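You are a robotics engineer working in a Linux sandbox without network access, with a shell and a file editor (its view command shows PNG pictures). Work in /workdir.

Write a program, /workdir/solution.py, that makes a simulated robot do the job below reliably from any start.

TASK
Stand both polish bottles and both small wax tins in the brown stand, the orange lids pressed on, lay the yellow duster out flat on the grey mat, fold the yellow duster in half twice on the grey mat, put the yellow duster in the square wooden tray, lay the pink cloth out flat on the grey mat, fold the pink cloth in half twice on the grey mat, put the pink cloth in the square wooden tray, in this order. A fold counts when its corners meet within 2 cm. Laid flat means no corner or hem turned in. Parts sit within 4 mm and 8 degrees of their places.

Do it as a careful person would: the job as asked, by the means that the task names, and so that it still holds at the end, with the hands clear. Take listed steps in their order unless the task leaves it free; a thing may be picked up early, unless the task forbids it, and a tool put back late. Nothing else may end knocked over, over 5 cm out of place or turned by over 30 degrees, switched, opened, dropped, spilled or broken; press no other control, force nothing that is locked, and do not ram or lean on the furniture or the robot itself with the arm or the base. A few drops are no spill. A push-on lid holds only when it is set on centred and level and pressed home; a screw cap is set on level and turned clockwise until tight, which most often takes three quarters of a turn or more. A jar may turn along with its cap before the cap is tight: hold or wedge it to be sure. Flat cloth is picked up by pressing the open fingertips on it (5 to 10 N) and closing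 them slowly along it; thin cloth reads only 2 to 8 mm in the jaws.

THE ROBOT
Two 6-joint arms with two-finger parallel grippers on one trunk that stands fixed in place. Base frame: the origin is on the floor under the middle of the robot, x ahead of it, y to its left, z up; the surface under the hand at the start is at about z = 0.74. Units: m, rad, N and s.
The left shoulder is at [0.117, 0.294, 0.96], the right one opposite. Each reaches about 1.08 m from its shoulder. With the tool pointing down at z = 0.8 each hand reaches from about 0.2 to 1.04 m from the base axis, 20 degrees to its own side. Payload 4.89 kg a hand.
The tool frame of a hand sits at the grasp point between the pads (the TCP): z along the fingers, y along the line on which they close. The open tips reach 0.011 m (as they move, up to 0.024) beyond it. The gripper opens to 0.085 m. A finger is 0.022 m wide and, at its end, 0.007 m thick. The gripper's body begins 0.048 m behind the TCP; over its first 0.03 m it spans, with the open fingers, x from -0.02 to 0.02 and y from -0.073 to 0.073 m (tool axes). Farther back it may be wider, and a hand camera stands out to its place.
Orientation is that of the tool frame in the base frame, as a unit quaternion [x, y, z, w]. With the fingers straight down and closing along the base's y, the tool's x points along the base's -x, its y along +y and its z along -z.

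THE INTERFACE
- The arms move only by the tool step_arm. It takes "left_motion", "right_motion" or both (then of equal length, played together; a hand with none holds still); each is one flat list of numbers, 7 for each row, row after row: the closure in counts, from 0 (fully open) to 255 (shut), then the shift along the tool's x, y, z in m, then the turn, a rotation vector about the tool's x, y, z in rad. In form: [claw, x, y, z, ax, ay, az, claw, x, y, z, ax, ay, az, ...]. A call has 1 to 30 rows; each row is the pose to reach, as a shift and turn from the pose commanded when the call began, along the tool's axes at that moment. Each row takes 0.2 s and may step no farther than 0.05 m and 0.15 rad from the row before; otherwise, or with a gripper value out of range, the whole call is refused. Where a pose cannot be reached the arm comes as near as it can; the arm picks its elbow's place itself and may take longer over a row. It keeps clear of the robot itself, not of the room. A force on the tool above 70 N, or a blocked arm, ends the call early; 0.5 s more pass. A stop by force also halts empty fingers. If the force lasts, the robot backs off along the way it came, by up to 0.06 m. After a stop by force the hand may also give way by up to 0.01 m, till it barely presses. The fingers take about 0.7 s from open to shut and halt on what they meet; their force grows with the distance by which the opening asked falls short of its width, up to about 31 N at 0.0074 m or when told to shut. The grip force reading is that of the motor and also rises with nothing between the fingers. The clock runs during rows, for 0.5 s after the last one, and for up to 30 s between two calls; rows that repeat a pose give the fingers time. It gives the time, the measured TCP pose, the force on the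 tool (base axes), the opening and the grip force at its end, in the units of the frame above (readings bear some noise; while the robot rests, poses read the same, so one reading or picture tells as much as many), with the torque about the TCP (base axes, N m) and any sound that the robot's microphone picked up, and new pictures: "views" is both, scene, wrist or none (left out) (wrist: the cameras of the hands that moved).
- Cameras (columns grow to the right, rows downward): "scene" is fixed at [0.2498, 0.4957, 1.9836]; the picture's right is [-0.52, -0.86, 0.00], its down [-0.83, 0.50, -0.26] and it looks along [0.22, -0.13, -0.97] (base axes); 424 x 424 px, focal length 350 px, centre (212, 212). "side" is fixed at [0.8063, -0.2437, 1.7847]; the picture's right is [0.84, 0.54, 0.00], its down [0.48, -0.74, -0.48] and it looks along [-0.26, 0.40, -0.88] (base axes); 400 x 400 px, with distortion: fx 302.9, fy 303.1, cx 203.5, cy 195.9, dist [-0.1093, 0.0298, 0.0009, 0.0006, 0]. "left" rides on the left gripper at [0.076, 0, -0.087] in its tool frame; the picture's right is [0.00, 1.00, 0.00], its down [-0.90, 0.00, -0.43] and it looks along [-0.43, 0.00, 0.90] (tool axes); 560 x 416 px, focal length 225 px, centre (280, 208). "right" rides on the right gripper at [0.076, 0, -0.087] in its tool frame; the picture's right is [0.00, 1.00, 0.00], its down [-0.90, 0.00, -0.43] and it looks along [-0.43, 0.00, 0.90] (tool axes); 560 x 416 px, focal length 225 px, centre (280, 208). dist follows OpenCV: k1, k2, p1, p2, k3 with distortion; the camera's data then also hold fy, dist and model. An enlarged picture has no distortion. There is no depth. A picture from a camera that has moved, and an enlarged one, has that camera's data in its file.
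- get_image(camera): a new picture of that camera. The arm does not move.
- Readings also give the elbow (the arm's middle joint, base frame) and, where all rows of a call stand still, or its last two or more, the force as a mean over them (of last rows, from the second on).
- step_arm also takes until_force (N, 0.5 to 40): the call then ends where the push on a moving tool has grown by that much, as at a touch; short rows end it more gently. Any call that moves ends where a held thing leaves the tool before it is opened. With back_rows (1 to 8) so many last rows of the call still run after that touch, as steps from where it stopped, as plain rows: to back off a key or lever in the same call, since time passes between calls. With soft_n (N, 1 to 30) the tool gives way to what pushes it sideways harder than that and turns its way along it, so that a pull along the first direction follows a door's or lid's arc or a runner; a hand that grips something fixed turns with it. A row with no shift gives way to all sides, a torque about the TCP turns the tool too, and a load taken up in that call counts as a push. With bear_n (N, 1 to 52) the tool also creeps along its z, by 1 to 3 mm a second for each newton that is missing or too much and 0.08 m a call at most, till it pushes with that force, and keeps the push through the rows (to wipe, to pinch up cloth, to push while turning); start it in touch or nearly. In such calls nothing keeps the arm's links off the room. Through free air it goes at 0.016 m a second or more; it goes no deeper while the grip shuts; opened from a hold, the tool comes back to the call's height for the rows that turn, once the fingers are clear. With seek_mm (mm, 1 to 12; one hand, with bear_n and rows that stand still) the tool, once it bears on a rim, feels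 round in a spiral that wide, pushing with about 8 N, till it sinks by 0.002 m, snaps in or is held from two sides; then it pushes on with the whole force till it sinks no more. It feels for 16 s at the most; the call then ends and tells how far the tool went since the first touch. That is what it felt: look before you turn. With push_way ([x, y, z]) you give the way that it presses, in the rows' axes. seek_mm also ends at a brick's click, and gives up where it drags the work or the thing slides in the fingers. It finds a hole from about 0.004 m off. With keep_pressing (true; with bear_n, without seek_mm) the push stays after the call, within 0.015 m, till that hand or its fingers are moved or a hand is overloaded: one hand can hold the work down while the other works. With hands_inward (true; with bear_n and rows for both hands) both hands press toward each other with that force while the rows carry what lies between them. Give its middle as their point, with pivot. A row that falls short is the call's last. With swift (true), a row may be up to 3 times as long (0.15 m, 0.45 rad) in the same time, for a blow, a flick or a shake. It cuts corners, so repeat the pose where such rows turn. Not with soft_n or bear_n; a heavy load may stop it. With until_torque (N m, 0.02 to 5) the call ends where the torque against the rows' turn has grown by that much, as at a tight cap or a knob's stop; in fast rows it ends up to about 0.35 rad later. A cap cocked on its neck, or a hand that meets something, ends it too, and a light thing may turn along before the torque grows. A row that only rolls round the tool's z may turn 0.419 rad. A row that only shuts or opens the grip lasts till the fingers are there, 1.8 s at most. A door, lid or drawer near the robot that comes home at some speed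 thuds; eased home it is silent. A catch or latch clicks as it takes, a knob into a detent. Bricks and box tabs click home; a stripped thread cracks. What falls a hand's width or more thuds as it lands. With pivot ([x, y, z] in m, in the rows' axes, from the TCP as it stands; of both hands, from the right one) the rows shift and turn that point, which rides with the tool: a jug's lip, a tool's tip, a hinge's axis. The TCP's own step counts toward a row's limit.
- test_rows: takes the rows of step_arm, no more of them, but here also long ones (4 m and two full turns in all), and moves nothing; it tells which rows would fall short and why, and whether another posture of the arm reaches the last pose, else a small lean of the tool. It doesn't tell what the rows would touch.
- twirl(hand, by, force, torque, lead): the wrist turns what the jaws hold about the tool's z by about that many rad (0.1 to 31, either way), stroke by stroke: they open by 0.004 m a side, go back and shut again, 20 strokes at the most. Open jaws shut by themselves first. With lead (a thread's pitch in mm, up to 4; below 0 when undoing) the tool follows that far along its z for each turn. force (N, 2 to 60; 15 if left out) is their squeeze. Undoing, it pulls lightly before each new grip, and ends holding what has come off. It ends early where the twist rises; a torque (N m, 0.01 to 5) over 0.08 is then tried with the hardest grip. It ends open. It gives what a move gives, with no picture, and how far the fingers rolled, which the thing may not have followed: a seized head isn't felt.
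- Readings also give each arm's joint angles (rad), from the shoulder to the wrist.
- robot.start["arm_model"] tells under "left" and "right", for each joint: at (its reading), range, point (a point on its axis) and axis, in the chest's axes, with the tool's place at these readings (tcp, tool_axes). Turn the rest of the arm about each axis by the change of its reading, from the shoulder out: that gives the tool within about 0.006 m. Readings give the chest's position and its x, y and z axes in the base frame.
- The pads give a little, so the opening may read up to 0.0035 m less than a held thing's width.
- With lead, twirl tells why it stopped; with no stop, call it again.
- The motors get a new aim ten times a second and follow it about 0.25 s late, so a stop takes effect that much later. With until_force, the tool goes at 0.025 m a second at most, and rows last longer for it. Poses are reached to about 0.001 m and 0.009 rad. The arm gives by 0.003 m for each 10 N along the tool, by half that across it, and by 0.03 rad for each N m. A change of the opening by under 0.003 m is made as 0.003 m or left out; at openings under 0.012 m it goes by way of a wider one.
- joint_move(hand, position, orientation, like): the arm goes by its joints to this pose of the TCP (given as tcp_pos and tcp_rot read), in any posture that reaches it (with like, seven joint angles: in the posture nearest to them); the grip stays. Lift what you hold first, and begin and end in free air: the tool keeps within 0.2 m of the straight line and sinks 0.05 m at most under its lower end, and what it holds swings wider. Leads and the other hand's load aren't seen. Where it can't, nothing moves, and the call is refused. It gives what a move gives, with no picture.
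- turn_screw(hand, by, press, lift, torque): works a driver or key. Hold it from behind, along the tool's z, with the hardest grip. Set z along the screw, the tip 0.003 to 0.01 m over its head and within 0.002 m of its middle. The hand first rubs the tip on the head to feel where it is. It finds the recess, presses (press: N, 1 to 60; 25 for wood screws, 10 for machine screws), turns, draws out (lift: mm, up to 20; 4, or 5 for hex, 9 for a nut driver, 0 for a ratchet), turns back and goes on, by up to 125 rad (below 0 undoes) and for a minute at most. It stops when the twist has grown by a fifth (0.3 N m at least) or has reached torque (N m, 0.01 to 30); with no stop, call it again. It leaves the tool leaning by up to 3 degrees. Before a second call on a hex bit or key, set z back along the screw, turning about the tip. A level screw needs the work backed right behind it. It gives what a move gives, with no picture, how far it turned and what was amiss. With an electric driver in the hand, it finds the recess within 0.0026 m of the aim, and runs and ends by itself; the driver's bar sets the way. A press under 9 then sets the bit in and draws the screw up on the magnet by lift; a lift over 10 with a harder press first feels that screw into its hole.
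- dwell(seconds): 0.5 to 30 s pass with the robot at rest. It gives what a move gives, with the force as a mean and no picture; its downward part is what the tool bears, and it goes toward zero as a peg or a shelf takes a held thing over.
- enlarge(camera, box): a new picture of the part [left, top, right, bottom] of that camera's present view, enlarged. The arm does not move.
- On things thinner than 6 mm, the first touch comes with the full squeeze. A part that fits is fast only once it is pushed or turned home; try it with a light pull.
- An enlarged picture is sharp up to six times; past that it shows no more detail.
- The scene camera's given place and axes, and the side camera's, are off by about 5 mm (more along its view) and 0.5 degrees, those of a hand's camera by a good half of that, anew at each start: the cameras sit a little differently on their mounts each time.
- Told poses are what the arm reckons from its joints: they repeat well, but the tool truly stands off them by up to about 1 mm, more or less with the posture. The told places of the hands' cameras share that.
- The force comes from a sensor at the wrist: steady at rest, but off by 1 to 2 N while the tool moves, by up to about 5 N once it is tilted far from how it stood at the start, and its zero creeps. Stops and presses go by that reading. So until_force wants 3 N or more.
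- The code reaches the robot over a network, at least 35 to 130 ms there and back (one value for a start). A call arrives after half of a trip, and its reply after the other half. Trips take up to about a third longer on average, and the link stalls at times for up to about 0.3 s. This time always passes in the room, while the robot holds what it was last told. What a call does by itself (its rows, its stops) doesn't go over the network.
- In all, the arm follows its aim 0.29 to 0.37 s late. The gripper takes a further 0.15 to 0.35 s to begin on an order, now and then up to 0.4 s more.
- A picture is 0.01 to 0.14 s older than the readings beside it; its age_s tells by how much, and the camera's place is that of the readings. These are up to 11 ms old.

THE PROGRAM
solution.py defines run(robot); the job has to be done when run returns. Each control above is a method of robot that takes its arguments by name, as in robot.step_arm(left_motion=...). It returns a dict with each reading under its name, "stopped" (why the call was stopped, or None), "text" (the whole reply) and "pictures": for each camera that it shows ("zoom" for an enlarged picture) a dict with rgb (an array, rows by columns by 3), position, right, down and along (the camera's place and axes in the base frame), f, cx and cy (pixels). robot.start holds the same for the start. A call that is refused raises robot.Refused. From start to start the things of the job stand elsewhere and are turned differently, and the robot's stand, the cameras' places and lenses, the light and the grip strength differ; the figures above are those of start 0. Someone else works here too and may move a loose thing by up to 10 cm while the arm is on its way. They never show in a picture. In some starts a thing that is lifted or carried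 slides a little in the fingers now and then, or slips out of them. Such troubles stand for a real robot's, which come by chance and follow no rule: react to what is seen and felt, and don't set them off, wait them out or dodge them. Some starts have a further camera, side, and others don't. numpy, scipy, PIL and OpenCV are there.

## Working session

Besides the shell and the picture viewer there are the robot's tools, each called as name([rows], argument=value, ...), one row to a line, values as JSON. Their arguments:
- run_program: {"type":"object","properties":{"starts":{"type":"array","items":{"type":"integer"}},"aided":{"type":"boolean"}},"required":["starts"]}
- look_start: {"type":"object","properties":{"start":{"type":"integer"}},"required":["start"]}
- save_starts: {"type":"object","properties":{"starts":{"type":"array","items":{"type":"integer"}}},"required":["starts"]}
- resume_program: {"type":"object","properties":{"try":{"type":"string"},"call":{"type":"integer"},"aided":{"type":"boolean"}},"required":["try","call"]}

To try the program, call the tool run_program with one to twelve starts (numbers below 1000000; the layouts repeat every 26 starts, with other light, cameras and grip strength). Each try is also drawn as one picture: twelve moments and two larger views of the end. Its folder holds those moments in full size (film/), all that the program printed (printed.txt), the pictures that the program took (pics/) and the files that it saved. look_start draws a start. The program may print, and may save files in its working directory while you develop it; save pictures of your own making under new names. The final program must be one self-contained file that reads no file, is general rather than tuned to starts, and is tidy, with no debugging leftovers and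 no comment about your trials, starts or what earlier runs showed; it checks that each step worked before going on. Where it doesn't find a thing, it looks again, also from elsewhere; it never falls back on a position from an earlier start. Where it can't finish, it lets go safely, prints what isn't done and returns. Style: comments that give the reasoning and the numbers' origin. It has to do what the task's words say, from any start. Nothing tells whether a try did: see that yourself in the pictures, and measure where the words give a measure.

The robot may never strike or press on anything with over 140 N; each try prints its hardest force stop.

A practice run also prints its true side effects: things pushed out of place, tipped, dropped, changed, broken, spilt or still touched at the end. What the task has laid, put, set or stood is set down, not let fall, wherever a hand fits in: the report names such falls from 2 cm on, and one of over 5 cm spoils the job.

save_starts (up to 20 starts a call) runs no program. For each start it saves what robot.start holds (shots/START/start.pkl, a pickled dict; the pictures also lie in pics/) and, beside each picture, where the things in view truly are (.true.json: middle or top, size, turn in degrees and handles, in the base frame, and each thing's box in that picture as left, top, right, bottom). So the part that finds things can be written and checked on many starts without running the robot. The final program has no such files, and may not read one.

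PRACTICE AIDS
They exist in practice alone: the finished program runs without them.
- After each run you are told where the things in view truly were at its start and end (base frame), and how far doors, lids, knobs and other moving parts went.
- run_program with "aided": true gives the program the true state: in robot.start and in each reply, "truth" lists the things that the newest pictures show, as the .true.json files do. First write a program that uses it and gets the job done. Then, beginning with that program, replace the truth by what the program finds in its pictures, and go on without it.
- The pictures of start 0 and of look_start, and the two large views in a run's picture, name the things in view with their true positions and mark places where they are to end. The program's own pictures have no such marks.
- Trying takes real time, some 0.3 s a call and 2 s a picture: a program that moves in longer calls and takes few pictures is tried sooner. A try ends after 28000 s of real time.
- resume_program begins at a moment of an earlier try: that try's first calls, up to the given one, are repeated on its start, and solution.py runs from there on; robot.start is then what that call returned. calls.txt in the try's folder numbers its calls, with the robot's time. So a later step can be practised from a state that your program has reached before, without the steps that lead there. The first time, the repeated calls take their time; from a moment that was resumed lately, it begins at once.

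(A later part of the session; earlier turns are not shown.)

```bash
cd /workdir; cat src/60_cloth.py
```

```text
# ---------------------------------------------------------------------------------------------
# The tray
# ---------------------------------------------------------------------------------------------
TRAY_HALF = np.array([0.125, 0.1225])
TRAY_FLOOR, TRAY_RIM = TABLE_Z + 0.007, TABLE_Z + 0.035


class Tray:
    def __init__(self, rig):
        self.rig = rig
        self.middle, self.along = rig.mat + [0.18, -0.4], None      # where to look first
        self.level = TRAY_FLOOR     # on which the next cloth comes to lie

    def find(self):
        rig = self.rig
        for shift in ((0, 0), (0, 0), (-0.12, 0), (0, 0.15), (0, 0), (0, 0)):
            centre = self.middle + shift
            rig.travel({LEFT: rig.park(LEFT), RIGHT: rig.vantage(RIGHT, centre, 0.42, heading(RIGHT, centre))}, JAW, hold=2)
            if self.seen_in(rig.look_at(RIGHT, centre, 0.24, TRAY_RIM), centre) and dist(self.middle, centre) < 0.05:
                return
        raise Trouble('the tray was not found')

    def seen_in(self, view, near):
        """Takes the tray's place from its wooden rim in a view of the right hand, if it shows."""
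        red, blue, _ = view.chroma(self.rig.grey[RIGHT])
        grid = Grid(near, 0.26, 0.002)
        found = find_box(grid, grid.draw(view, (red > 0.04) * (blue < -0.17) * view.free(), TRAY_RIM), TRAY_HALF, 0.007)
        if found:
            self.middle, self.along = found
            self.rig.keep_clear_of('tray', self.middle, self.along, TRAY_HALF, TRAY_RIM)
        return bool(found)

    def holds(self, points, margin=0.0):
        """Whether all points lie within the tray's outer edge by the margin."""
        local = (np.asarray(points) - self.middle) @ np.array([self.along, across(self.along)]).T
        return bool(np.all(np.abs(local) < TRAY_HALF - margin))


# ---------------------------------------------------------------------------------------------
# One cloth, from its heap to the tray
# ---------------------------------------------------------------------------------------------
HEAP, FLAT, STRIP, PACKET = range(4)
STAGES = ('not laid flat', 'not folded', 'folded only once', 'not in the tray')
INSET_GRIP = 0.014      # a finger is 22 mm wide, so this far from a corner it is wholly on the hem
class Spoiled(Exception): pass  # dev


def doubt(excess, scale):
    """1 while a measure keeps within its limit, falling off as it exceeds it."""
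    return float(np.exp(-(max(excess, 0) / scale) ** 2))


def cleanness(scan, grip):
    """How likely the inner finger is to meet a single layer there, and the outer one bare ground."""
    def spots(runs):
        return np.array([grip.xy + s * grip.inward + t * across(grip.inward) for s in runs for t in (-0.009, 0, 0.009)])

    inner, outer = spots(np.linspace(-0.004, 0.024, 7)), spots((-0.024, -0.018))
    on_cloth = scan.grid.read(scan.mask, inner)
    if on_cloth.mean() < 0.6:
        return 0.0
    low = doubt(np.percentile(scan.grid.read(scan.height, inner)[on_cloth], 85) - 0.006, 0.008)
    return (0.15 + 0.85 * low) * (1 - 0.7 * scan.grid.read(scan.mask, outer).mean())


def rank_pairs(scan, hung_from):
    """Pairs of grips for two hands, as (worth, grip, grip, whether they span a whole hem).

    Hung from two neighbouring corners the cloth falls flat. Hung from any fair length of one
    hem it shows the opposite hem with both its corners. Two tips at random only spread it a little.
    A hem lies lower than a fold; also, folds run toward the place that the cloth last hung from.
    """
    count = len(scan.outline)
    tips = {corner.index: corner for corner in scan.corners}
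    spots = sorted(set(tips) | {i for i in range(0, count, 5) if all(abs(wrap(i - k, count)) > 7 for k in tips)})

    def grip_at(index, sense):
        """For a hem that runs on from here along the outline (sense 1) or against it."""
        if index not in tips:
            return edge_grip(scan.outline[index], scan.inward[index])
        arm = tips[index].arms[sense < 0]
        return edge_grip(tips[index].xy + INSET_GRIP / np.tan(min(tips[index].angle, np.pi / 2) / 2) * arm, sense * across(arm))

    grips = {(i, sense): grip_at(i, sense) for i in spots for sense in (1, -1)}
    clean = {key: cleanness(scan, grip) for key, grip in grips.items()}
    pairs = []
    for a, b in itertools.permutations(spots, 2):
        steps, span = (b - a) % count, dist(grips[a, 1].xy, grips[b, -1].xy)
        if not 0.09 < span < LONG or steps > count / 2:
            continue
        along = unit(scan.outline[b] - scan.outline[a])
        bow = (scan.stretch(a, steps) - scan.outline[a]) @ across(along)
        low = doubt(np.mean(scan.stretch(a, steps, scan.rim) > 0.0065) - 0.2, 0.3)
        ray = (scan.outline[a] + scan.outline[b]) / 2 - hung_from
        if np.linalg.norm(ray) > 0.15 and unit(ray) @ across(along) < -0.55:
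            low = max(low, 0.6)
        # An outward bulge hides a corner; an inward one may be just a pleat in the hem.
        one_hem = low * doubt(-bow.min() - 0.012, 0.018) * doubt(bow.max() - 0.015, 0.03)
        merits = [tips[i].merit if i in tips else 0 for i in (a, b)]
        both = merits[0] * merits[1]
        between = any(c.merit > 0.4 and 0 < (c.index - a) % count < steps for c in scan.corners)
        whole = both * max(one_hem, 0.0 if between else 0.55)
        part = (1 - both) * max(one_hem, 0.25 * (a in tips and b in tips)) * (span + 0.1 * sum(merits))
        single = clean[a, 1] * clean[b, -1]
        pairs.append((whole * single ** 0.5 + part * single ** 0.2, grips[a, 1], grips[b, -1], whole > 0.3))
    return pairs


class Cloth:
    def __init__(self, rig, hands, tray, fabric):
        self.rig, self.hands, self.tray, self.fabric = rig, hands, tray, fabric
        self.place = rig.mat + [-0.03, 0.42]    # where to look first: the bench left of the mat
        # Places for the flat, the halved and the quartered cloth that both arms reach with ease.
        self.site = self.near((0.55, 0), LONG / 2 + 0.04)
        self.strip_site = self.near((0.62, 0), (0.17, 0.11))
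        self.packet_site = self.near((0.58, 0), 0.11)
        self.hung_from = self.place
        self.hangs_by_one = 0       # in a row
        self.missed = []            # grips that have failed on the cloth as it lies now
        self.dragged, self.ironed = [], []      # the flaws treated since it was last laid down
        self.repairs, self.slid = 0, False      # since then
        self.hangs_in_vain = 0      # of a cloth that lay open already
        self.open_side = None       # of the folded cloth: the way from its middle to its free hems
        self.ridge_side = np.zeros(2)   # and to its second fold
        self.stage = HEAP
        self.count = 0; V['name'] = fabric.name; self.truth = None  # dev

    def run(self, rounds=60):
        """Each round looks at the cloth and takes it a stage on, or back to the start if it lies badly."""
        self.locate()
        setbacks = 0    # in a row
        for _ in range(rounds):
            if time.time() - _T0 > V['limit']: break  # dev
            try:
                scan = self.scan()
                in_tray = self.tray.holds(scan.middle)
                V['peek'] = self.stage > HEAP  # dev
                if self.stage >= STRIP and self.is_packet(scan):
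                    if self.stage == PACKET and in_tray:
                        return
                    self.stage = PACKET
                    self.stow(scan)
                elif self.stage >= FLAT and self.is_strip(scan):
                    self.stage = STRIP
                    self.fold_again(scan)
                elif self.is_flat(scan):
                    self.fold_once(scan)
                elif self.stage > HEAP and scan.area < 0.65 * SHORT * LONG:
                    self.stage = HEAP
                    self.unfold(scan)
                else:
                    self.stage = HEAP
                    self.flatten(scan)
                setbacks = 0
            except Trouble as trouble:
                note('TROUBLE', trouble)  # dev
                setbacks += 1
                if setbacks % 5 == 0:
                    self.stage = HEAP
                self.hands.let_go(self.site)
        raise Trouble('the %s is %s' % (self.fabric.name, STAGES[self.stage]))

    def near(self, wish, margin):
        """The place, that far inside the mat, which is nearest to the one wished for."""
        return np.clip(wish, self.rig.mat - MAT_HALF + margin, self.rig.mat + MAT_HALF - margin)

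    # ----- seeing

    def locate(self):
        """Finds the cloth in a wide view, trying further places if it is not where it was left."""
        rig = self.rig
        bench = Grid(rig.mat + BENCH.mean(axis=0), (BENCH[1] - BENCH[0]) / 2 + [0.05, 0], 0.004)
        for centre in (self.place, rig.mat, rig.mat + [-0.1, 0.35], rig.mat + [0.1, 0.3], rig.mat + [0, -0.35]):
            hand = self.watcher(centre)
            rig.travel({hand: rig.vantage(hand, centre, 0.55, heading(hand, centre))}, JAW, hold=1)
            view = rig.look(hand)
            colour = bench.draw(view, self.fabric.colour(*view.chroma(rig.grey[hand])) * view.free(), MAT_Z + 0.01)
            if (colour > 0.5).sum() * bench.cell ** 2 > 0.006:      # a tight heap covers twice that
                self.place = bench.points()[largest_patch(colour > 0.5)[0]].mean(axis=0)
                return
        raise Trouble('the %s was not found' % self.fabric.name)

    def watcher(self, xy):
        """The hand that looks at this place; the other one is sent out of the way."""
        hand, other = HANDS if xy[1] > self.rig.mat[1] - MAT_HALF[1] else HANDS[::-1]
        if dist(self.rig.pose(other)[:3], self.rig.park(other)[:3]) > 0.01:
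            self.rig.travel({other: self.rig.park(other)}, JAW)
        return hand

    def frame(self, hand):
        """The middle and half the size of a box round the cloth, from where the hand stands."""
        view, grid = self.rig.look(hand), Grid(self.place, 0.36, 0.003)
        colour = grid.draw(view, self.fabric.colour(*view.chroma(self.rig.grey[hand])) * view.free(), MAT_Z + 0.005)
        outline = grid.xy(largest_patch((colour > 0.5) & self.rig.on_bench(grid.points(), 0.05))[1])
        return (outline.max(axis=0) + outline.min(axis=0)) / 2, np.ptp(outline, axis=0) / 2 + 0.025

    def views(self, hand):
        """Four views, a quarter of their height apart, give the heights to about a millimetre."""
        rig, views, half = self.rig, [], None
        for _ in range(3):
            rig.travel({hand: rig.vantage(hand, self.place, 0.5, 0.0, (0, min(0, rig.corner[1] - 0.3 - self.place[1]) - 0.07))}, JAW, hold=2)
            centre, half = self.frame(hand)
            moved, self.place = dist(centre, self.place), centre
            if moved < 0.07:
                break
        height = np.clip(3.3 * half.max(), 0.36, 0.5)
        aside = min(0, rig.corner[1] - 0.3 - self.place[1])     # room for the arm by the wall
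        for k, (dx, dy) in enumerate(0.14 * height * np.array([(0, -1), (-1, 0), (0, 1), (0.85, 0)])):
            goal = rig.vantage(hand, self.place, height, 0.0, (dx, dy + aside))
            if rig.clearance({hand: goal}) > 0.005:
                if k or dist(goal[:3], rig.pose(hand)[:3]) > 0.03:
                    rig.travel({hand: goal}, JAW, hold=2)
                views.append(rig.look_at(hand, self.place, half + 0.01))
        if len(views) < 2:
            raise Trouble('no two views are to be had')
        return views, half

    def scan(self):
        for _ in range(3):
            with suppress(Trouble):
                hand = self.watcher(self.place)
                views, half = self.views(hand)
                floor = TRAY_FLOOR if self.tray.holds(self.place) else MAT_Z
                scan = Scan(views, self.rig.grey[hand], self.fabric, self.place, half + 0.025, floor)
                # Cut off by the frame, it has been moved between the views.
                if np.all(np.abs(scan.outline - self.place) < half - 0.004) and scan.area > 0.006:
                    self.place = scan.middle
                    self.record(scan, hand)  # dev
                    return scan
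                note('  badscan', half, np.abs(scan.outline - self.place).max(axis=0), scan.area)  # dev
            self.locate()
        raise Trouble('the %s could not be made out' % self.fabric.name)

    def record(self, scan, hand):  # dev
        rig = self.rig  # dev
        self.truth = t = next((t for t in rig.truth or [] if t['name'] == self.fabric.name), None)  # dev
        self.count += 1; V['tag'] = '%s%02d' % (self.fabric.name[0], self.count)  # dev
        pickle.dump(dict(views=[v.picture for v in scan.views], mount=rig.mount[hand], grey=rig.grey[hand], centre=scan.grid.origin + np.array(scan.grid.size) / 2000, half=np.array(scan.grid.size) / 2000, truth=t, name=self.fabric.name, mat=rig.mat, hung=self.hung_from, stage=self.stage, open_side=self.open_side, ridge_side=self.ridge_side, floor=TRAY_FLOOR if self.tray.holds(self.place) else MAT_Z), open('scan_%s%02d.pkl' % (self.fabric.name[0], self.count), 'wb'))  # dev
        self.errors = None  # dev
        if t:  # dev
            c = np.array(t['own_corners']); d = np.linalg.norm(c[:, None] - c, axis=2)  # dev
            self.errors = (min(max(d[0, 1], d[2, 3]), max(d[1, 2], d[0, 3])), d.max())  # dev
        note('scan', self.fabric.name[0], self.count, rig.state['time'], round(time.time() - _T0), 'area %.4f' % scan.area, t and 'open %.2f e1 %.0f e2 %.0f' % (t['lies_open'], self.errors[0] * 1000, self.errors[1] * 1000), [round(c.merit, 2) for c in scan.corners], t and t['own_corners'])  # dev
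        self.show(scan)  # dev

    def show(self, scan, plan=None):  # dev
        cv2.imwrite('scan_%s%02d.png' % (self.fabric.name[0], self.count), scan.picture(self.truth, [(g.xy, g.inward * max(g.gap, 0.01) / 2) for g in (plan.grips.values() if plan else ())]))  # dev

    # ----- spreading

    def line(self, curve, pull, middle):
        """Where to let the cloth hang so that the middle of the hands' way comes near that place. All
        of it stays over the mat, so a cloth that slips out falls neither off the bench nor on the stand."""
        low, high = curve[:, 0].min(), curve[:, 0].max()
        slack = np.maximum(MAT_HALF - [0.05, 0.04] - (high - low) / 2 * np.abs(pull), 0)
        return np.clip(middle, self.rig.mat - slack, self.rig.mat + slack) - (high + low) / 2 * pull

    def lift(self, scan, plan):
        self.show(scan, plan)  # dev
        self.missed += [grip.xy for grip in plan.grips.values()]
        self.hands.pinch(plan)
        self.missed, self.dragged, self.ironed, self.repairs, self.slid = [], [], [], 0, False
        self.hands.go(plan.up, 0.035)

    def hang(self, scan, plan):
        self.lift(scan, plan)
        if len(plan.grips) == 2 and plan.widening() > 0.01:
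            self.hands.stretch(plan)
        if plan.fold: self.hands.peek(plan, 'up')  # dev
        self.hands.go({hand: path[:3] for hand, path in plan.down.items()}, 0.015 if plan.fold else 0.03)
< truncated lines 273-342 >
...right to left: that leaves its lowest
        corner lying bare where both hands can reach it."""
        curve = lay_curve(0.39, 0.03)
        for grip in grips:
            plan = self.hands.easiest(
                (handicap + 0.4 * (pull[1] < 0) + 1.5 * plan.leads(grip.inward) * (grip.gap < 0.05), plan)
                for hand in HANDS for pull in (way(np.pi / 2), way(-np.pi / 2))
                for handicap, plan in self.hands.hangs({hand: grip}, curve, 0, self.line(curve, pull, self.site - 0.03 * pull), pull))
            if plan:
                note('ONE', list(plan.starts), plan.pull.round(), grip.gap, round(plan.turn, 1), plan.leads(grip.inward))  # dev
                self.hang(scan, plan)
                self.hangs_by_one += 1
                return
        raise Trouble('no grip on the %s is within reach' % self.fabric.name)

    # ----- making it quite flat

    def on_mat(self, points, margin=0.0):
        return bool(np.all(np.abs(points - self.rig.mat) < MAT_HALF - margin))

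    def is_flat(self, scan):
        return scan.area > 0.95 * SHORT * LONG and not Sheet(scan).flaws(self.ironed)

    def flatten(self, scan):
        """A crease outlasts hanging, so a cloth that is open but for its rim is mended where it lies.
        From above, a part turned under looks much like one turned over: each gets both cures."""
        sheet = Sheet(scan)
        if all(flaw.among(self.ironed) for flaw in sheet.flaws(self.ironed)):
            sheet = Sheet(scan, self.ironed)
        flaws = sheet.flaws(self.ironed)
        note('  flaws', round(sheet.beyond, 3), [(round(f.depth, 3), round(np.degrees(bearing(-f.inward)))) for f in flaws])  # dev
        if scan.area > 0.76 * SHORT * LONG and sheet.beyond < 0.015 and flaws and flaws[0].depth < 0.085:
            self.repairs += 1
            if self.repairs < 8 and (self.draw_out(scan, flaws) or self.iron(sheet, flaws)):
                return
            self.hangs_in_vain += 1
        self.spread(scan)

    def slide(self, scan, shift):
        """Slides the cloth by shift, with the fingers just behind its leading edge. False if out of reach."""
        ahead = (scan.outline - scan.middle) @ unit(shift)
        off_line = np.abs((scan.outline - scan.middle) @ across(unit(shift)))
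        spot = scan.middle + (ahead[off_line < 0.02].max() - 0.05) * unit(shift)
        plan = self.hands.easiest(option for k in range(4)
                                  for option in self.hands.slides(Grip(spot, way(k * np.pi / 4), 0.03, 4), shift))
        if plan:
            self.show(scan, plan)  # dev
            self.hands.drag(plan)
            self.place, self.hung_from = self.place + shift, self.hung_from + shift
        return bool(plan)

    def draw_out(self, scan, flaws):
        """Slides the cloth away from its flaws: what is turned under stays behind and unrolls,
        at half the pace of the cloth."""
        open_flaws = [flaw for flaw in flaws if not flaw.among(self.dragged)]
        best = (0.008, None)
        for angle, run in itertools.product(np.arange(16) * np.pi / 8, (0.05, 0.07, 0.09, 0.12)):
            shift = run * way(angle)
            gain = sum(np.clip(shift @ flaw.inward / 2 - 0.008, 0, flaw.depth + 0.008) * (way(angle) @ flaw.inward)
                       for flaw in open_flaws)
            gain -= 0.3 * sum(np.clip(-shift @ flaw.inward / 2, 0, flaw.depth) for flaw in flaws)
            gain -= 0.04 * dist(scan.middle + shift, self.site) + 0.006 * (not self.on_mat(scan.outline + shift, 0.005))
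            if gain > best[0] and self.on_mat(scan.outline[(scan.inward @ shift) < -0.3 * run] + shift, -0.012):
                best = (gain, shift)
        if best[1] is None:
            return False
        note('DRAG', best[1].round(3), round(best[0], 3))  # dev
        self.dragged += [flaw for flaw in open_flaws if best[1] @ flaw.inward > 0.03]
        return self.slide(scan, best[1])

    def iron(self, sheet, flaws):
        """Lays back each flap from above; the pinning finger comes down 24 mm inside its free edge."""
        done = []
        for flaw in [flaw for flaw in flaws if not flaw.among(self.ironed)][:5]:
            pin, gap = flaw.depth + np.clip(flaw.depth, 0.018, 0.04) + 0.024, 0.013
            grip = Grip(sheet.clip(flaw.xy + (pin - gap / 2) * flaw.inward, 0.016), flaw.inward, gap, 5, tilt=0.08)
            plan = self.hands.easiest(self.hands.slides(grip, -(min(pin, JAW - 0.002) - gap) / 2 * flaw.inward))
            if plan:
                note('IRON', round(flaw.depth, 3), round(np.degrees(bearing(-flaw.inward))), list(plan.starts))  # dev
                self.marks = getattr(self, 'marks', []) + list(plan.grips.values())  # dev
                self.hands.iron(plan)
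                done.append(flaw)
        self.show(sheet.scan, Plan(dict(enumerate(getattr(self, 'marks', []))), 0, 0, 0, 0)); self.marks = []  # dev
        self.ironed += done
        return bool(done)

    def bring_near(self, scan):
        """Slides the cloth to the site, well on the mat and within reach of both hands."""
        note('NUDGE', (self.site - scan.middle).round(3))  # dev
        if dist(scan.middle, self.site) < 0.015 or not self.slide(scan, self.site - scan.middle):
            self.spread(scan)

    # ----- folding

    def side(self, scan, outward):
        """The index of the side that faces this way."""
        return int(np.argmin([hem.inward @ outward for hem in scan.hems]))

    def is_strip(self, scan):
        if self.errors: return 0.038 < scan.area < 0.053 and self.errors[0] < 0.03 and self.errors[1] > 0.25  # dev
        return 0.038 < scan.area < 0.053

    def is_packet(self, scan):
        if self.errors: return self.tray.holds(scan.middle) or 0.015 < scan.area < 0.028 and self.errors[1] < 0.035  # dev
        return 0.017 < scan.area < 0.028

    def halving(self, grips, length, wish, handicap):
        """The best way to hang the cloth by pleats on its middle line, so that its halves of this
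        length hang level, and to lay it down on the mat, if possible at the place wished for.

        Bent from hanging to lying, each layer would gain 6 mm on the one below. Fingers that point
        backward bend it the other way first, which makes up for that, but takes much room.
        """
        width, curve = dist(*(grip.xy for grip in grips)), lay_curve(length, 0.1)

        def options(tip):
            for pull in way(np.array([2, 3, 4, 6]) * np.pi / 4).T:
                margin = (LONG / 4 + 0.015) * np.abs(pull) + (width / 2 + 0.035) * np.abs(across(pull))
                sites = {tuple(self.near(wish + shift, margin)) for shift in itertools.product((-0.1, -0.05, 0, 0.05), (0, 0.08))}
                for site, order in itertools.product(sorted(sites), (grips, grips[::-1])):
                    line = self.line(curve, pull, site + (length / 2 - 0.13) * pull)
                    for more, plan in self.hands.hangs(dict(zip(HANDS, order)), curve, width, line, pull, tip):
                        plan.tip = tip  # dev
                        yield more + 3 * dist(site, wish) + handicap(plan), plan

        return next(filter(None, (self.hands.easiest(options(tip)) for tip in (1.1, 0.85, 0.6, 0.0))), None)

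    def fold_once(self, scan):
        """Both hands pinch up the middles of the long hems, which leaves the wider strip. It is best
        laid down sideways, since the second fold needs it lying lengthwise.

        The half that leads comes to lie below. A corner of it that curls up would be turned under.
        """
        k = int(scan.hems[1].length + scan.hems[3].length > scan.hems[0].length + scan.hems[2].length)
        grips = [Grip(hem.at(hem.length / 2) + INSET_GRIP * hem.inward, hem.along, 0.046, pleat=PLEAT) for hem in scan.hems[k::2]]
        curls = [(hem, max(scan.peak(end, 0.03) for end in hem.ends)) for hem in scan.hems[1 - k::2]]
        plan = self.on_mat(scan.outline, 0.004) and self.halving(
            grips, LONG / 2 - 0.018, self.strip_site,
            lambda plan: 1.5 * abs(plan.pull[0]) + 25 * sum(curl for hem, curl in curls if plan.leads(-hem.inward)))
        if not plan or (dist(scan.middle, self.site) > 0.06 and max(np.hypot(*q[4:]) for q in plan.starts.values()) > 0.25):
            return self.bring_near(scan)
        self.stage = FLAT
        V['peek'] = True  # dev
        note('FOLD1', 'tip', plan.tip, 'span', round(dist(plan.grips[LEFT].xy, plan.grips[RIGHT].xy), 3), plan.pull.round(2), round(plan.turn, 2), [q[4:].round(2) for q in plan.starts.values()])  # dev
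        self.hang(scan, plan)
        self.open_side = -plan.pull

    def fold_again(self, scan):
        """The same across the strip, with the hands abreast: only so is there room for them 10 cm apart.

        A pleat of two layers that is crushed squeezes the inner one out by 2 to 3 cm. So this one is
        gathered in two strokes, till its crown stands above the pads, which are 38 mm long.
        """
        free = self.side(scan, self.open_side)
        hump = float(self.hands.chance.choice([0.036, 0.05]))  # dev
        grips = [Grip(hem.at(hem.length / 2) + inset * hem.inward, hem.along, 0.08, least=FOUR_LAYERS, hump=hump)
                 for hem, inset in ((scan.hems[free], 0.02), (scan.hems[free - 2], 0.028))]
        length = (scan.hems[free].length - grips[0].gap - grips[0].hump) / 2
        plan = self.halving(grips, length, self.packet_site, lambda plan: 0)
        if not plan:
            turn = wrap(np.pi / 2 - bearing(scan.hems[free].inward), np.pi)
            if abs(turn) < 0.1 and dist(scan.middle, self.strip_site) < 0.02:
                raise Trouble('no second fold is within reach')
            return self.place_anew(scan, self.strip_site, turn)
        V['peeker'] = next(h for h in HANDS if plan.grips[h] is grips[0])  # dev
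        note('FOLD2', 'hump', hump, 'tip', plan.tip, 'span', round(dist(plan.grips[LEFT].xy, plan.grips[RIGHT].xy), 3), V['peeker'], round(plan.turn, 2), [q[4:].round(2) for q in plan.starts.values()])  # dev
        self.hang(scan, plan)
        self.place += grips[0].hump * plan.pull
        self.ridge_side, self.open_side = plan.pull, -plan.pull

    def place_anew(self, scan, goal, turn):
        """Turns and slides the folded cloth under two fingertips; its layers cling and go as one."""
        plan = self.hands.easiest(option for k in range(8) for option in self.hands.slides(
            Grip(scan.middle, way(k * np.pi / 8), 0.07, 5), goal - scan.middle, turn))
        if not plan:
            raise Trouble('the folded %s is out of reach' % self.fabric.name)
        note('SHIFT', list(plan.starts), (goal - scan.middle).round(3), round(turn, 2), [within_reach(h, p, TIPS)[[0, -1], 4:].round(2).tolist() for h, p in plan.down.items()])  # dev
        self.show(scan, plan)  # dev
        self.hands.drag(plan)
        self.place = goal
        self.open_side, self.ridge_side = turned(self.open_side, turn), turned(self.ridge_side, turn)

    def stow(self, scan):
        """Slides the folded cloth to the mat's edge before the tray, its second fold to the fore,
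        and from there draws it over the rim. Hung up and laid down again, its layers would shift."""
        self.tray.find()
        ridge = scan.hems[self.side(scan, self.ridge_side)]
        pull = max(way(bearing(self.tray.along) + np.arange(4) * np.pi / 2).T, key=lambda axis: -axis[1])
        # At the end of the arms' reach the cloth keeps to the tray's near side.
        stretch = min(dist(SHOULDER[hand][:2], self.tray.middle - 0.2 * pull) for hand in HANDS) - 0.9
        lane = self.tray.middle - np.clip(stretch, 0, 0.018) * across(pull)
        start = self.tray.middle - 0.27 * pull - np.clip(stretch, 0, 0.04) * across(pull)
        turn = wrap(bearing(pull) - bearing(-ridge.inward))
        if abs(turn) < 0.12 and np.all(np.abs(turned(start - scan.middle, -bearing(pull))) < (0.05, 0.015)):
            self.trail(scan, ridge, lane, pull, turn)
        else:
            self.place_anew(scan, start, turn)

    def trail(self, scan, ridge, lane, pull, turn):
        """Pinched 26 mm deep, the fold stands up in the jaws with all four layers: 8 mm less catches
        the outer layer alone, and 8 mm more bunches them. The fingertips pass 17 mm over the rim.

        The first cloth is drawn on till the open fingers are 8 mm short of the far wall. The second
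        is laid down as soon as it is in, so that it is not dragged over the first.
        """
        rig, tray = self.rig, self.tray
        grip = edge_grip(ridge.at(ridge.length / 2), ridge.inward, 0.026 + 0.002 * len(self.missed), tilt=-0.08, least=FOUR_LAYERS)
        high, low = TRAY_RIM + 0.017, tray.level + RELEASE_Z
        if tray.level == TRAY_FLOOR:
            curve = [(-0.14, high), (0, high), (0.05, high - 0.005), (0.078, low)]
        else:
            curve = [(-0.14, high), (-0.09, high + 0.005), (-0.03, high + 0.03), (0.005, high + 0.025), (0.035, low)]

        def options():
            for hand in HANDS:
                for start in self.hands.pinch_poses(hand, grip):
                    path = [pose(lane + run * pull, z, start[3] + turn) for run, z in curve]
                    yield 0, Plan({hand: grip}, {hand: start}, {hand: path[:-1]}, {hand: path[-1:]}, pull, turn)

        rig.boxes.pop('tray')
        try:
            plan = self.hands.easiest(options())
            if not plan:
                raise Trouble('the way to the tray is out of reach')
            note('STOW', list(plan.starts), round(turn, 2), [q[3:].round(2) for q in plan.starts.values()], [within_reach(h, p, TIPS)[:, 4:].round(2).tolist() for h, p in plan.down.items()])  # dev
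            self.missed.append(grip.xy)
            self.show(scan, plan)  # dev
            self.hands.pinch(plan)
            self.hands.go(plan.up, 0.012)
            self.hands.go(plan.down, 0.005, until_force=6)
            self.hands.release(plan)
        finally:
            rig.keep_clear_of('tray', tray.middle, tray.along, TRAY_HALF, TRAY_RIM)
        self.place = self.hung_from = tray.middle

    def unfold(self, scan):
        """Takes the cloth by its free hems, where a pinch catches one layer alone."""
        free = scan.hems[self.side(scan, self.open_side)]
        grips = [edge_grip(free.at(run), free.inward, BLADE + 0.004) for run in (0.02, free.length - 0.02)]
        note('UNFOLD', round(free.length, 3))  # dev
        if self.tray.holds(scan.middle): raise Spoiled  # dev
        plan = free.length > 0.25 and self.hands.easiest(
            (handicap + 1.5 * plan.leads(free.inward), plan)
            for handicap, plan in self.hangs_by_two(grips, LONG - BLADE, dist(grips[0].xy, grips[1].xy)))
        if plan:
            self.hang(scan, plan)
        else:
            self.spread_by_one(scan, sorted(grips, key=lambda grip: scan.peak(grip.xy, 0.02)) + self.single_grips(scan))
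```

```bash
cd /workdir; sed -n 268,346p src/60_cloth.py; cat src/55_hands.py
```

```text
        self.lift(scan, plan)
        if len(plan.grips) == 2 and plan.widening() > 0.01:
            self.hands.stretch(plan)
        if plan.fold: self.hands.peek(plan, 'up')  # dev
        self.hands.go({hand: path[:3] for hand, path in plan.down.items()}, 0.015 if plan.fold else 0.03)
        self.hands.go({hand: path[3:] for hand, path in plan.down.items()}, 0.03)
        self.hands.release(plan)
        self.hung_from = np.mean([path[-1][:2] for path in plan.down.values()], axis=0)
        hung = np.mean([path[0][2] for path in plan.down.values()]) - MAT_Z - 0.025
        self.place = self.hung_from - (hung / 2 - 0.015) * plan.pull

    def fresh(self, grip):
        """A factor against grips that have just failed, with some chance in it."""
        return 0.35 ** sum(dist(grip.xy, xy) < 0.018 for xy in self.missed) * np.exp(0.1 * self.hands.chance.normal())

    def hangs_by_two(self, grips, length, width):
        """The longer the drag, the surer is the lowest hem to unroll."""
        for order, k, drag in itertools.product((grips, grips[::-1]), range(4), (0.10, 0.05)):
            pull, curve = way(k * np.pi / 2), lay_curve(length, drag)
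            line = self.line(curve, pull, self.site - (drag + BLADE) / 2 * pull)
            for handicap, plan in self.hands.hangs(dict(zip(HANDS, order)), curve, width, line, pull):
                yield handicap + 8 * (0.10 - drag), plan

    def spread(self, scan):
        """Hangs the cloth from the most promising pair of places, or else from one, and lays it down."""
        on_mat = np.all(np.abs(scan.middle - self.rig.mat) < MAT_HALF)
        pairs = [(worth * self.fresh(a) * self.fresh(b), a, b, whole)
                 for worth, a, b, whole in (rank_pairs(scan, self.hung_from) if on_mat else ())]
        tried = []
        for worth, a, b, whole in sorted(pairs, key=lambda pair: -pair[0]):
            if worth < 0.11 / (1 + self.hangs_by_one) or len(tried) > 7:
                break
            if any(dist(a.xy, c.xy) + dist(b.xy, d.xy) < 0.03 for c, d in tried):
                continue
            tried.append((a, b))
            span = dist(a.xy, b.xy)
            taut = whole and span > SHORT - 2 * INSET_GRIP - 0.012
            width = span if taut else min(span + (0.2 if whole else 0.08), LONG - 2 * INSET_GRIP)
            # Laid down with its other face up, the cloth has the held hem turned over. That is
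            # worth it only now and then, to bring a stubborn fold from below to the top.
            lead = (a.inward + b.inward) * (1 if self.hangs_in_vain % 3 == 2 else -1)
            plan = self.hands.easiest(
                (handicap + 1.5 * (not plan.leads(lead)), plan)
                for handicap, plan in self.hangs_by_two((a, b), LONG - BLADE if whole else 0.33, width))
            if plan:
                note('PAIR', round(worth, 2), whole, round(span, 2), plan.pull.round(), 'flip' if plan.leads(a.inward + b.inward) else 'plain', round(dist(plan.down[LEFT][0][:2], plan.down[LEFT][-1][:2]), 2))  # dev
                self.hang(scan, plan)
                self.hangs_by_one = 0
                return
        if tried and dist(scan.middle, self.site) > 0.05 and not self.slid:
            self.slid = True
            note('NUDGE', (self.site - scan.middle).round(3))  # dev
            if self.slide(scan, self.site - scan.middle):
                return
        self.spread_by_one(scan, self.single_grips(scan))

    def single_grips(self, scan):
        """Tips of the outline, best first: hung from a corner the cloth shows the opposite one.
        The tip farthest from where it last hung is a corner. Pinches from above come last."""
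        options = []
        for corner in scan.corners:
            grip = edge_grip(corner.xy, unit(corner.arms[0] + corner.arms[1]), BLADE + 0.006)
            far = dist(corner.xy, self.hung_from)
            options.append(((0.2 + corner.merit) * (0.3 + cleanness(scan, grip)) * (0.1 + far) ** 2 * self.fresh(grip), grip))
        tips = [grip for _, grip in sorted(options, key=lambda option: -option[0])]
        spot = scan.middle + 0.012 * self.hands.chance.normal(size=2)
        if tips and len(self.missed) < 2:
            spot = tips[0].xy + 0.03 * unit(scan.middle - tips[0].xy)
        from_above = [Grip(spot, way(k * np.pi / 4), 0.05, 9) for k in range(4)]
        # A tight heap only slides away from a finger at its edge.
        tight = scan.area < 0.25 * SHORT * LONG
        return from_above + tips if (len(self.missed) % 3 < 2) == tight else tips + from_above

    def spread_by_one(self, scan, grips):
        """One hand draws the cloth across the mat, best from right to left: that leaves its lowest
        corner lying bare where both hands can reach it."""
        curve = lay_curve(0.39, 0.03)
        for grip in grips:
            plan = self.hands.easiest(


# ---------------------------------------------------------------------------------------------
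# Moves with cloth. Their poses give the fingertips: their middle, and their lowest edge's height.
# ---------------------------------------------------------------------------------------------
TIPS = tip_reach(0.0)
BLADE = 0.029           # pushed at its edge, the cloth stands up in the jaws from about this far in
PLEAT = 0.016           # the jaws' opening at which a pleat has risen fully
RELEASE_Z = 0.016       # let go this high, a fingertip meets the standing hem with some leverage
# Shut on nothing the jaws read up to 1.2 mm; on one layer from 1.6, on two 2.3, on four 3.2 mm.
ONE_LAYER, FOUR_LAYERS = 0.0014, 0.0029
V = dict()  # dev


@dataclass
class Grip:
    """A pinch: the middle of the open jaws, and the line of closing, which points into the cloth."""
    xy: np.ndarray
    inward: np.ndarray
    gap: float
    force: float = 6.0      # with which the fingertips bear down
    tilt: float = 0.0       # the inner finger is the lower one by this angle
    least: float = ONE_LAYER    # what the shut jaws have to read
    pleat: float = 0.0      # with both fingers on flat cloth: the opening at which bearing down ends
    hump: float = 0.0       # how much cloth a first stroke gathers, to make a taller pleat


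def edge_grip(edge, inward, depth=BLADE, **options):
    """One finger comes down on the cloth and the other on the mat, 7 mm off the edge."""
    gap = depth + 0.007
    return Grip(edge + (depth - gap / 2) * inward, inward, gap, **options)


def sole(poses, gap):
    """How far the lowest edge of leaning fingertips lies under their middle."""
    return np.abs(frames(poses)[:, 2, :2]) @ [0.011, gap / 2 + 0.007]


def lay_curve(length, drag):
    """(ground covered, height) for laying down a cloth that hangs this long.

    At first the lower edge just trails, which unrolls it.
    """
    return np.array([[0, length + 0.025], [0.15 * drag, length + 0.002], [drag, 0.88 * length],
                     [0.4 * length + 0.93 * drag, 0.54 * length + 0.011],
                     [length + 0.82 * drag, RELEASE_Z + 0.012], [length + drag + 0.005, RELEASE_Z]])


@dataclass
class Plan:
    """A move with cloth for one hand or two: from the pinches up, and then down to the release."""
    grips: dict
    starts: dict
    up: dict
    down: dict
    pull: np.ndarray        # the way that the hands go at the end
    turn: float = 0.0       # by how much the cloth is turned on the way
    hem: bool = False       # whether a hem is held, which has to be stroked down at the end
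    fold: bool = False      # whether a pleat is held, which the front finger has to slip out from under

    def leads(self, side):
        """Whether that side of the cloth, as it lies now, is to the fore on the way down."""
        return turned(side, self.turn) @ self.pull > 0

    def leave(self, end):
        """The open fingers' way from the release on. A hem keeps the bend that it had in the jaws;
        the rear finger lays it over and presses it."""
        half = max(grip.gap for grip in self.grips.values()) / 2
        steps = ([(half, RELEASE_Z - 0.003), (half + 0.010, 0.008), (half + 0.015, 0.004), (half + 0.015, -0.006)] if self.hem
                 else [(0.025, RELEASE_Z + 0.02)] if self.fold else [])
        return [at_height(shifted(end, run * self.pull), MAT_Z + z) for run, z in steps]

    def whole(self):
        """All its poses, from a place over and beside the pinches on. Two hands may not get any
        farther apart than they began, so their way down is gone through that way as well."""
        paths = {}
        for hand, start in self.starts.items():
            down = [*self.down[hand], *self.leave(self.down[hand][-1])[:3]]
            paths[hand] = [*self.approach(hand), start, *self.up[hand], *down]
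            if len(self.starts) == 2 and self.widening() > 0.01:
                paths[hand] += list(shifted(down[::-1], self.up[hand][-1][:2] - down[0][:2]))
        return paths

    def widening(self):
        return dist(self.down[LEFT][0][:2], self.down[RIGHT][0][:2]) - dist(self.starts[LEFT][:2], self.starts[RIGHT][:2])

    def approach(self, hand):
        outward = self.starts[hand][:2] - np.mean([q[:2] for q in self.starts.values()], axis=0)
        aside = unit(outward) * np.clip(0.13 - np.linalg.norm(outward), 0, 0.05)
        return shifted(raised(self.starts[hand], 0.11), aside), raised(self.starts[hand], 0.05)


class Hands:
    """Plans such moves and carries them out."""

    def __init__(self, rig):
        self.rig = rig
        self.chance = np.random.default_rng(0)      # varies near-equal choices, so no dead end repeats

    # ----- planning

    def pinch_poses(self, hand, grip, turn=0.0, lean=(0, 0)):
        """The fingertips' poses for a grip, either way round. They lean as near as they can to
        lean, but only about the line of closing, so that both tips stay on the ground."""
        neutral = heading(hand, grip.xy) - turn / 2
        first = neutral + wrap(bearing(grip.inward) - np.pi / 2 - neutral, np.pi)
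        found = []
        for yaw in (first, first - np.pi * np.sign(first - neutral + 1e-9)):
            leans = way(yaw) @ lean + np.array([0, 1, -1, 2, -2, 3, -3, 4, -4, 5, -5]) * 0.11
            poses = np.array([pose(grip.xy, MAT_Z, yaw, by * way(yaw) - grip.tilt * grip.inward)
                              for by in leans if abs(by) < 0.6])
            arms = [Posture(hand, backed(q, TIPS)) for q in (poses, raised(poses, 0.05))]
            good = np.all([arm.in_reach() for arm in arms], axis=0)
            good &= arms[0].room(self.rig.corner, self.rig.boxes.values()) > 0.006
            found += list(poses[good][:1])
        return found

    def tool_paths(self, paths, step, gap=None):
        """Dense paths of the TCPs for waypoints of the fingertips."""
        dense = {hand: within_reach(hand, path, TIPS) for hand, path in blend(paths, step).items()}
        for hand, path in dense.items():
            path[:, 2] += sole(path, self.rig.opening[hand] if gap is None else gap)
        return dense

    def strain(self, plan):
        """What speaks against a plan: lean, wrist roll, or no room at all."""
        for paths, step in ((plan.down, 1.0), (plan.whole(), 0.09))[not plan.fold:]:    # the quick test first
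            dense = self.tool_paths(paths, step, 0.0)
            if self.rig.clearance(dense, {hand: self.rig.park(hand) for hand in HANDS}) < 0.006:
                return np.inf
        leans = [np.linalg.norm(path[:, 4:], axis=1).max() for path in dense.values()]
        rolls = [np.abs(Posture(hand, path).roll).max() for hand, path in dense.items()]
        return sum(leans) + 2 * max(0, max(leans) - 0.5) + 0.1 * sum(rolls)

    def easiest(self, options):
        """Of (handicap, plan) pairs the plan with the least handicap and strain, or None."""
        ranked = []
        for handicap, plan in options:
            least = sum(np.linalg.norm(q[4:]) + 0.1 * max(abs(heading(hand, p) - p[3]) for p in (q, plan.down[hand][-1]))
                        for hand, q in plan.starts.items())
            handicap += 0.05 * self.chance.normal()
            ranked.append((handicap + least, handicap, plan))
        best = (np.inf, None)
        for bound, handicap, plan in sorted(ranked, key=lambda option: option[0])[:600]:
            if bound < best[0]:
                best = min(best, (handicap + self.strain(plan), plan), key=lambda option: option[0])
        note('  plans', len(ranked), round(best[0], 2))  # dev
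        return best[1]

    def slides(self, grip, slide, turn=0.0):
        """Ways for either hand to bear on the cloth at the grip, turn it and slide it along the ground."""
        for hand in HANDS:
            for start in self.pinch_poses(hand, grip, turn):
                path = [pose(grip.xy, MAT_Z, start[3] + by, turned(start[4:], by)) for by in (turn / 2, turn) if turn]
                path.append(shifted(path[-1] if turn else start, slide))
                # A lean along the line of closing, for the sake of reach, would lift one fingertip.
                rock = np.abs((within_reach(hand, path, TIPS) - path)[:, 4:] @ turned(grip.inward, turn)).max()
                yield 0.6 * dist(self.rig.pose(hand)[:3], start[:3]) + 4 * rock, Plan(
                    {hand: grip}, {hand: start}, {hand: []}, {hand: path}, unit(slide), turn)

    def hangs(self, grips, curve, width, line, pull, tip=0.0):
        """Ways to lift a cloth by the grips (given by hand), let it hang over line and lay it down
        by the curve along pull. Two hands end up abreast, width apart, and lean away from each
        other as need be. With tip the fingers point backward by that angle on the way down."""
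        middle = np.mean([grip.xy for grip in grips.values()], axis=0)
        fold = any(grip.pleat or grip.hump for grip in grips.values())
        if len(grips) == 2:
            now = bearing(grips[LEFT].xy - grips[RIGHT].xy)
            turns = [wrap(bearing(then) - now) for then in (across(pull), -across(pull))
                     if min(np.sin(now), then[1]) > -0.75]      # else the arms would cross
            turns = [turn for turn in turns if abs(turn) < 2.0]
            leans = (0, 0.2, 0.35)
        else:
            (hand, grip), = grips.items()
            now, turns, leans = 0, [wrap(bearing(pull) - bearing(sense * grip.inward)) for sense in (1, -1)], [0]
        for turn, apart in itertools.product(turns, leans):
            outs = {hand: (len(grips) - 1) * SIDE[hand] * way(now) for hand in grips}
            ways = [self.pinch_poses(hand, grip, turn, -apart * outs[hand]) for hand, grip in grips.items()]
            for starts in itertools.product(*ways):
                plan = Plan(grips, dict(zip(grips, starts)), {}, {}, pull, turn, hem=not fold, fold=fold)
                for hand, start in plan.starts.items():
                    grip, out = grips[hand], outs[hand]
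                    lean = -apart * out
                    yaw = start[3] + turn - wrap(start[3] + turn - bearing(across(pull)), np.pi)
                    plan.up[hand] = [pose(middle + t * (line - middle) + dist(grip.xy, middle) * turned(out, t * turn),
                                          MAT_Z + (curve[0, 1] + 0.035 if t else 0.7 * curve[0, 1] + 0.012),
                                          start[3] + t * (yaw - start[3]), turned(lean, t * turn)) for t in np.linspace(0, 1, 7)]
                    plan.down[hand] = [tipped(pose(line + run * pull + width / 2 * turned(out, turn), MAT_Z + z, yaw, turned(lean, turn)),
                                              -tip * (1 if z > 0.04 else 0.5) * pull) for run, z in curve]
                yield 0.15 * abs(turn) + apart, plan

    # ----- acting

    def tips(self, hand):
        q = self.rig.pose(hand)
        return raised(backed(q, -TIPS), -sole(q, self.rig.opening[hand])[0])

    def go(self, paths, step=0.04, **options):
        """Moves the fingertips on from where they are. A cloth that slips out is not chased: the
        move ends as planned, over the mat, and the next look shows what has become of it."""
        paths = {hand: [self.tips(hand), *np.atleast_2d(path)] for hand, path in paths.items()}
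        return self.rig.move(self.tool_paths(paths, step), step=0.049, despite_loss=True, **options)

    def hover(self, plan, gap):
        rig, hands = self.rig, list(plan.starts)
        goals = {hand: rig.park(hand) for hand in HANDS}
        goals.update({hand: within_reach(hand, plan.approach(hand)[0], TIPS) for hand in hands})
        rig.travel(goals, gap, floor=0.88)
        self.go({hand: plan.approach(hand)[1] for hand in hands})

    def press(self, poses, force):
        """Comes down on the cloth gently and bears on it."""
        rig = self.rig
        self.go({hand: raised(q, -0.004) for hand, q in poses.items()}, 0.005, until_force=4)
        if any(self.tips(hand)[2] > MAT_Z + 0.024 for hand in poses):
            raise Trouble('the fingers have met something above the cloth')
        rig.move({hand: rig.pose(hand) for hand in poses}, hold=2, despite_loss=True, bear_n=force)

    def jaws(self, hands, gaps, rise=0.0, **options):
        """Takes the jaws through these openings, a row each, with the hands in place or raised."""
        rig = self.rig
        rig.move({hand: [np.r_[raised(rig.pose(hand), rise), gap] for gap in gaps] for hand in hands}, despite_loss=True, **options)

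    def pinch(self, plan):
        """Presses the open fingertips down, shuts them slowly and checks the catch a little higher."""
        rig, grip = self.rig, next(iter(plan.grips.values()))
        self.hover(plan, grip.gap)
        self.press(plan.starts, grip.force)
        self.peek(plan, 'pressed')  # dev
        note('  bear', rig.state['time'], [(float(self.tips(h)[2].round(4)), float(rig.force(h)[2])) for h in plan.starts])  # dev
        if grip.hump:
            self.jaws(plan.starts, grip.gap - grip.hump * np.array([0.25, 0.5, 0.75, 1, 1]), bear_n=grip.force)
            self.jaws(plan.starts, (grip.gap - grip.hump, grip.gap, grip.gap), 0.009)
            self.press(plan.starts, grip.force)
        if grip.pleat:      # once it stands, fingers that bore down any longer would drag it askew
            self.jaws(plan.starts, np.linspace(grip.gap, grip.pleat, 6)[1:], bear_n=grip.force)
            self.jaws(plan.starts, (grip.pleat, grip.pleat, grip.pleat / 2, 0, 0), 0.004)
        else:
            self.jaws(plan.starts, (*np.linspace(grip.gap, 0.01, 7)[1:], 0, 0), bear_n=grip.force)
        note('  shut', rig.state['time'], [(float(self.tips(h)[2].round(4)), float(rig.force(h)[2]), rig.gap(h)) for h, g in plan.grips.items()])  # dev
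        self.go({hand: [raised(self.tips(hand), z) for z in (0.004, 0.008, 0.012, 0.025)] for hand in plan.starts})
        note('  lifted', rig.state['time'], [(rig.gap(h), rig.state[h + '_grip_force']) for h in plan.starts])  # dev
        self.peek(plan, 'lifted')  # dev
        if any(rig.gap(hand) < grip.least for hand, grip in plan.grips.items()):
            self.go({hand: at_height(self.tips(hand), MAT_Z + RELEASE_Z) for hand in plan.starts})
            raise Trouble('a pinch caught too little')

    def peek(self, plan, tag=''):  # dev
        if not V.get('peek'): return  # dev
        hand = V.get('peeker') if V.get('peeker') in plan.starts else list(plan.starts)[0]; im = self.rig.look(hand, [100, 60, 460, 328]).rgb[:, :, ::-1]  # dev
        cv2.imwrite('peek_%s_%03d_%s.jpg' % (V['tag'], V.setdefault('n', 0), tag), cv2.resize(im, (360, 268), interpolation=cv2.INTER_AREA)); V['n'] += 1  # dev
        t = next((t for t in self.rig.truth or [] if t['name'] == V.get('name')), None)  # dev
        mid = self.tips(hand)[:3] * [1, 1, 0] + [0, 0, MAT_Z]; ax = turned(plan.pull, -plan.turn) if tag in ('pressed', 'risen', 'lifted') else plan.pull  # dev
        if t: note('    @', tag, ((np.array(t['own_corners']) - mid) @ np.array([[*ax, 0], [*across(ax), 0], [0, 0, 1]]).T * 1000).round().astype(int).tolist())  # dev

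    def stretch(self, plan):
        """Draws the hands apart till the cloth between them is taut, and fits the way down to that."""
        self.go({hand: at_height(plan.down[hand][0], self.tips(hand)[2]) for hand in HANDS}, 0.003, until_force=3)
        line = self.tips(LEFT)[:2] - self.tips(RIGHT)[:2]
        narrower = dist(plan.down[LEFT][0][:2], plan.down[RIGHT][0][:2]) - np.linalg.norm(line) + 0.003
        note('  stretch', self.rig.state['time'], np.linalg.norm(line), narrower, [(self.rig.force(h), self.rig.gap(h)) for h in HANDS])  # dev
        for hand in HANDS:
            plan.down[hand] = shifted(plan.down[hand], -SIDE[hand] * narrower / 2 * unit(line))

    def release(self, plan):
        """Leaves what has been laid down."""
        rig, hands = self.rig, list(plan.starts)
        note('  laid', rig.state['time'], [rig.gap(h) for h in hands])  # dev
        self.peek(plan, 'laid')  # dev
        rig.set_gap(hands, max(grip.gap for grip in plan.grips.values()), despite_loss=True)
        if plan.hem:
            self.go({hand: plan.leave(self.tips(hand)) for hand in hands}, 0.005, until_force=4)
        elif plan.fold:
            self.go({hand: plan.leave(self.tips(hand)) for hand in hands}, 0.01)
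        rig.withdraw(hands, 0.09)

    def drag(self, plan):
        """Slides the cloth as it lies: the pads grip it better than the mat does."""
        (hand, grip), = plan.grips.items()
        self.hover(plan, grip.gap)
        self.press(plan.starts, grip.force)
        path = self.tool_paths({hand: [plan.starts[hand], *plan.down[hand]]}, 0.012)[hand]
        sunk = self.tips(hand)[2] - MAT_Z
        self.rig.move({hand: raised(path, sunk)}, despite_loss=True, bear_n=grip.force)
        self.rig.withdraw([hand], 0.07)

    def iron(self, plan):
        """The inner finger pins the cloth and stays put; the outer one, as the jaws open and the
        hand follows, lays back what is turned over."""
        (hand, grip), = plan.grips.items()
        self.hover(plan, grip.gap)
        self.press(plan.starts, grip.force)
        start, rows = self.rig.pose(hand), []
        for run in np.arange(0.002, dist(plan.down[hand][-1][:2], grip.xy) + 0.0005, 0.002):
            gap = grip.gap + 2 * run
            rise = tip_reach(gap) - tip_reach(grip.gap) + np.sin(grip.tilt) * run
            rows.append(np.r_[backed(shifted(start, run * plan.pull), rise), gap])
        self.rig.move({hand: rows}, despite_loss=True, bear_n=grip.force)
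        self.peek(plan)  # dev
        self.rig.withdraw([hand], 0.07)

    def let_go(self, safe):
        """After trouble: brings what may hang from the hands down toward a safe place, and leaves."""
        rig = self.rig
        shut = [hand for hand in HANDS if rig.opening[hand] < 0.01 and rig.gap(hand) >= ONE_LAYER]
        if shut and min(self.tips(hand)[2] for hand in shut) > MAT_Z + 0.04:
            to_safe = safe - np.mean([self.tips(hand)[:2] for hand in shut], axis=0)
            for share in (1, 0.5, 0):
                over = {hand: shifted(self.tips(hand), share * to_safe) for hand in shut}
                paths = {hand: [self.tips(hand), q, at_height(q, MAT_Z + 0.03)] for hand, q in over.items()}
                if rig.clearance(self.tool_paths(paths, 0.04)) > -0.005:
                    with suppress(Trouble):
                        self.go({hand: path[1:] for hand, path in paths.items()})
                    break
        for hand in HANDS:
            with suppress(Trouble):
                if rig.opening[hand] < 0.03:
                    rig.set_gap([hand], 0.04, despite_loss=True)
            with suppress(Trouble):
                if rig.pose(hand)[2] < 0.85:
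                    rig.withdraw([hand], 0.09)
```

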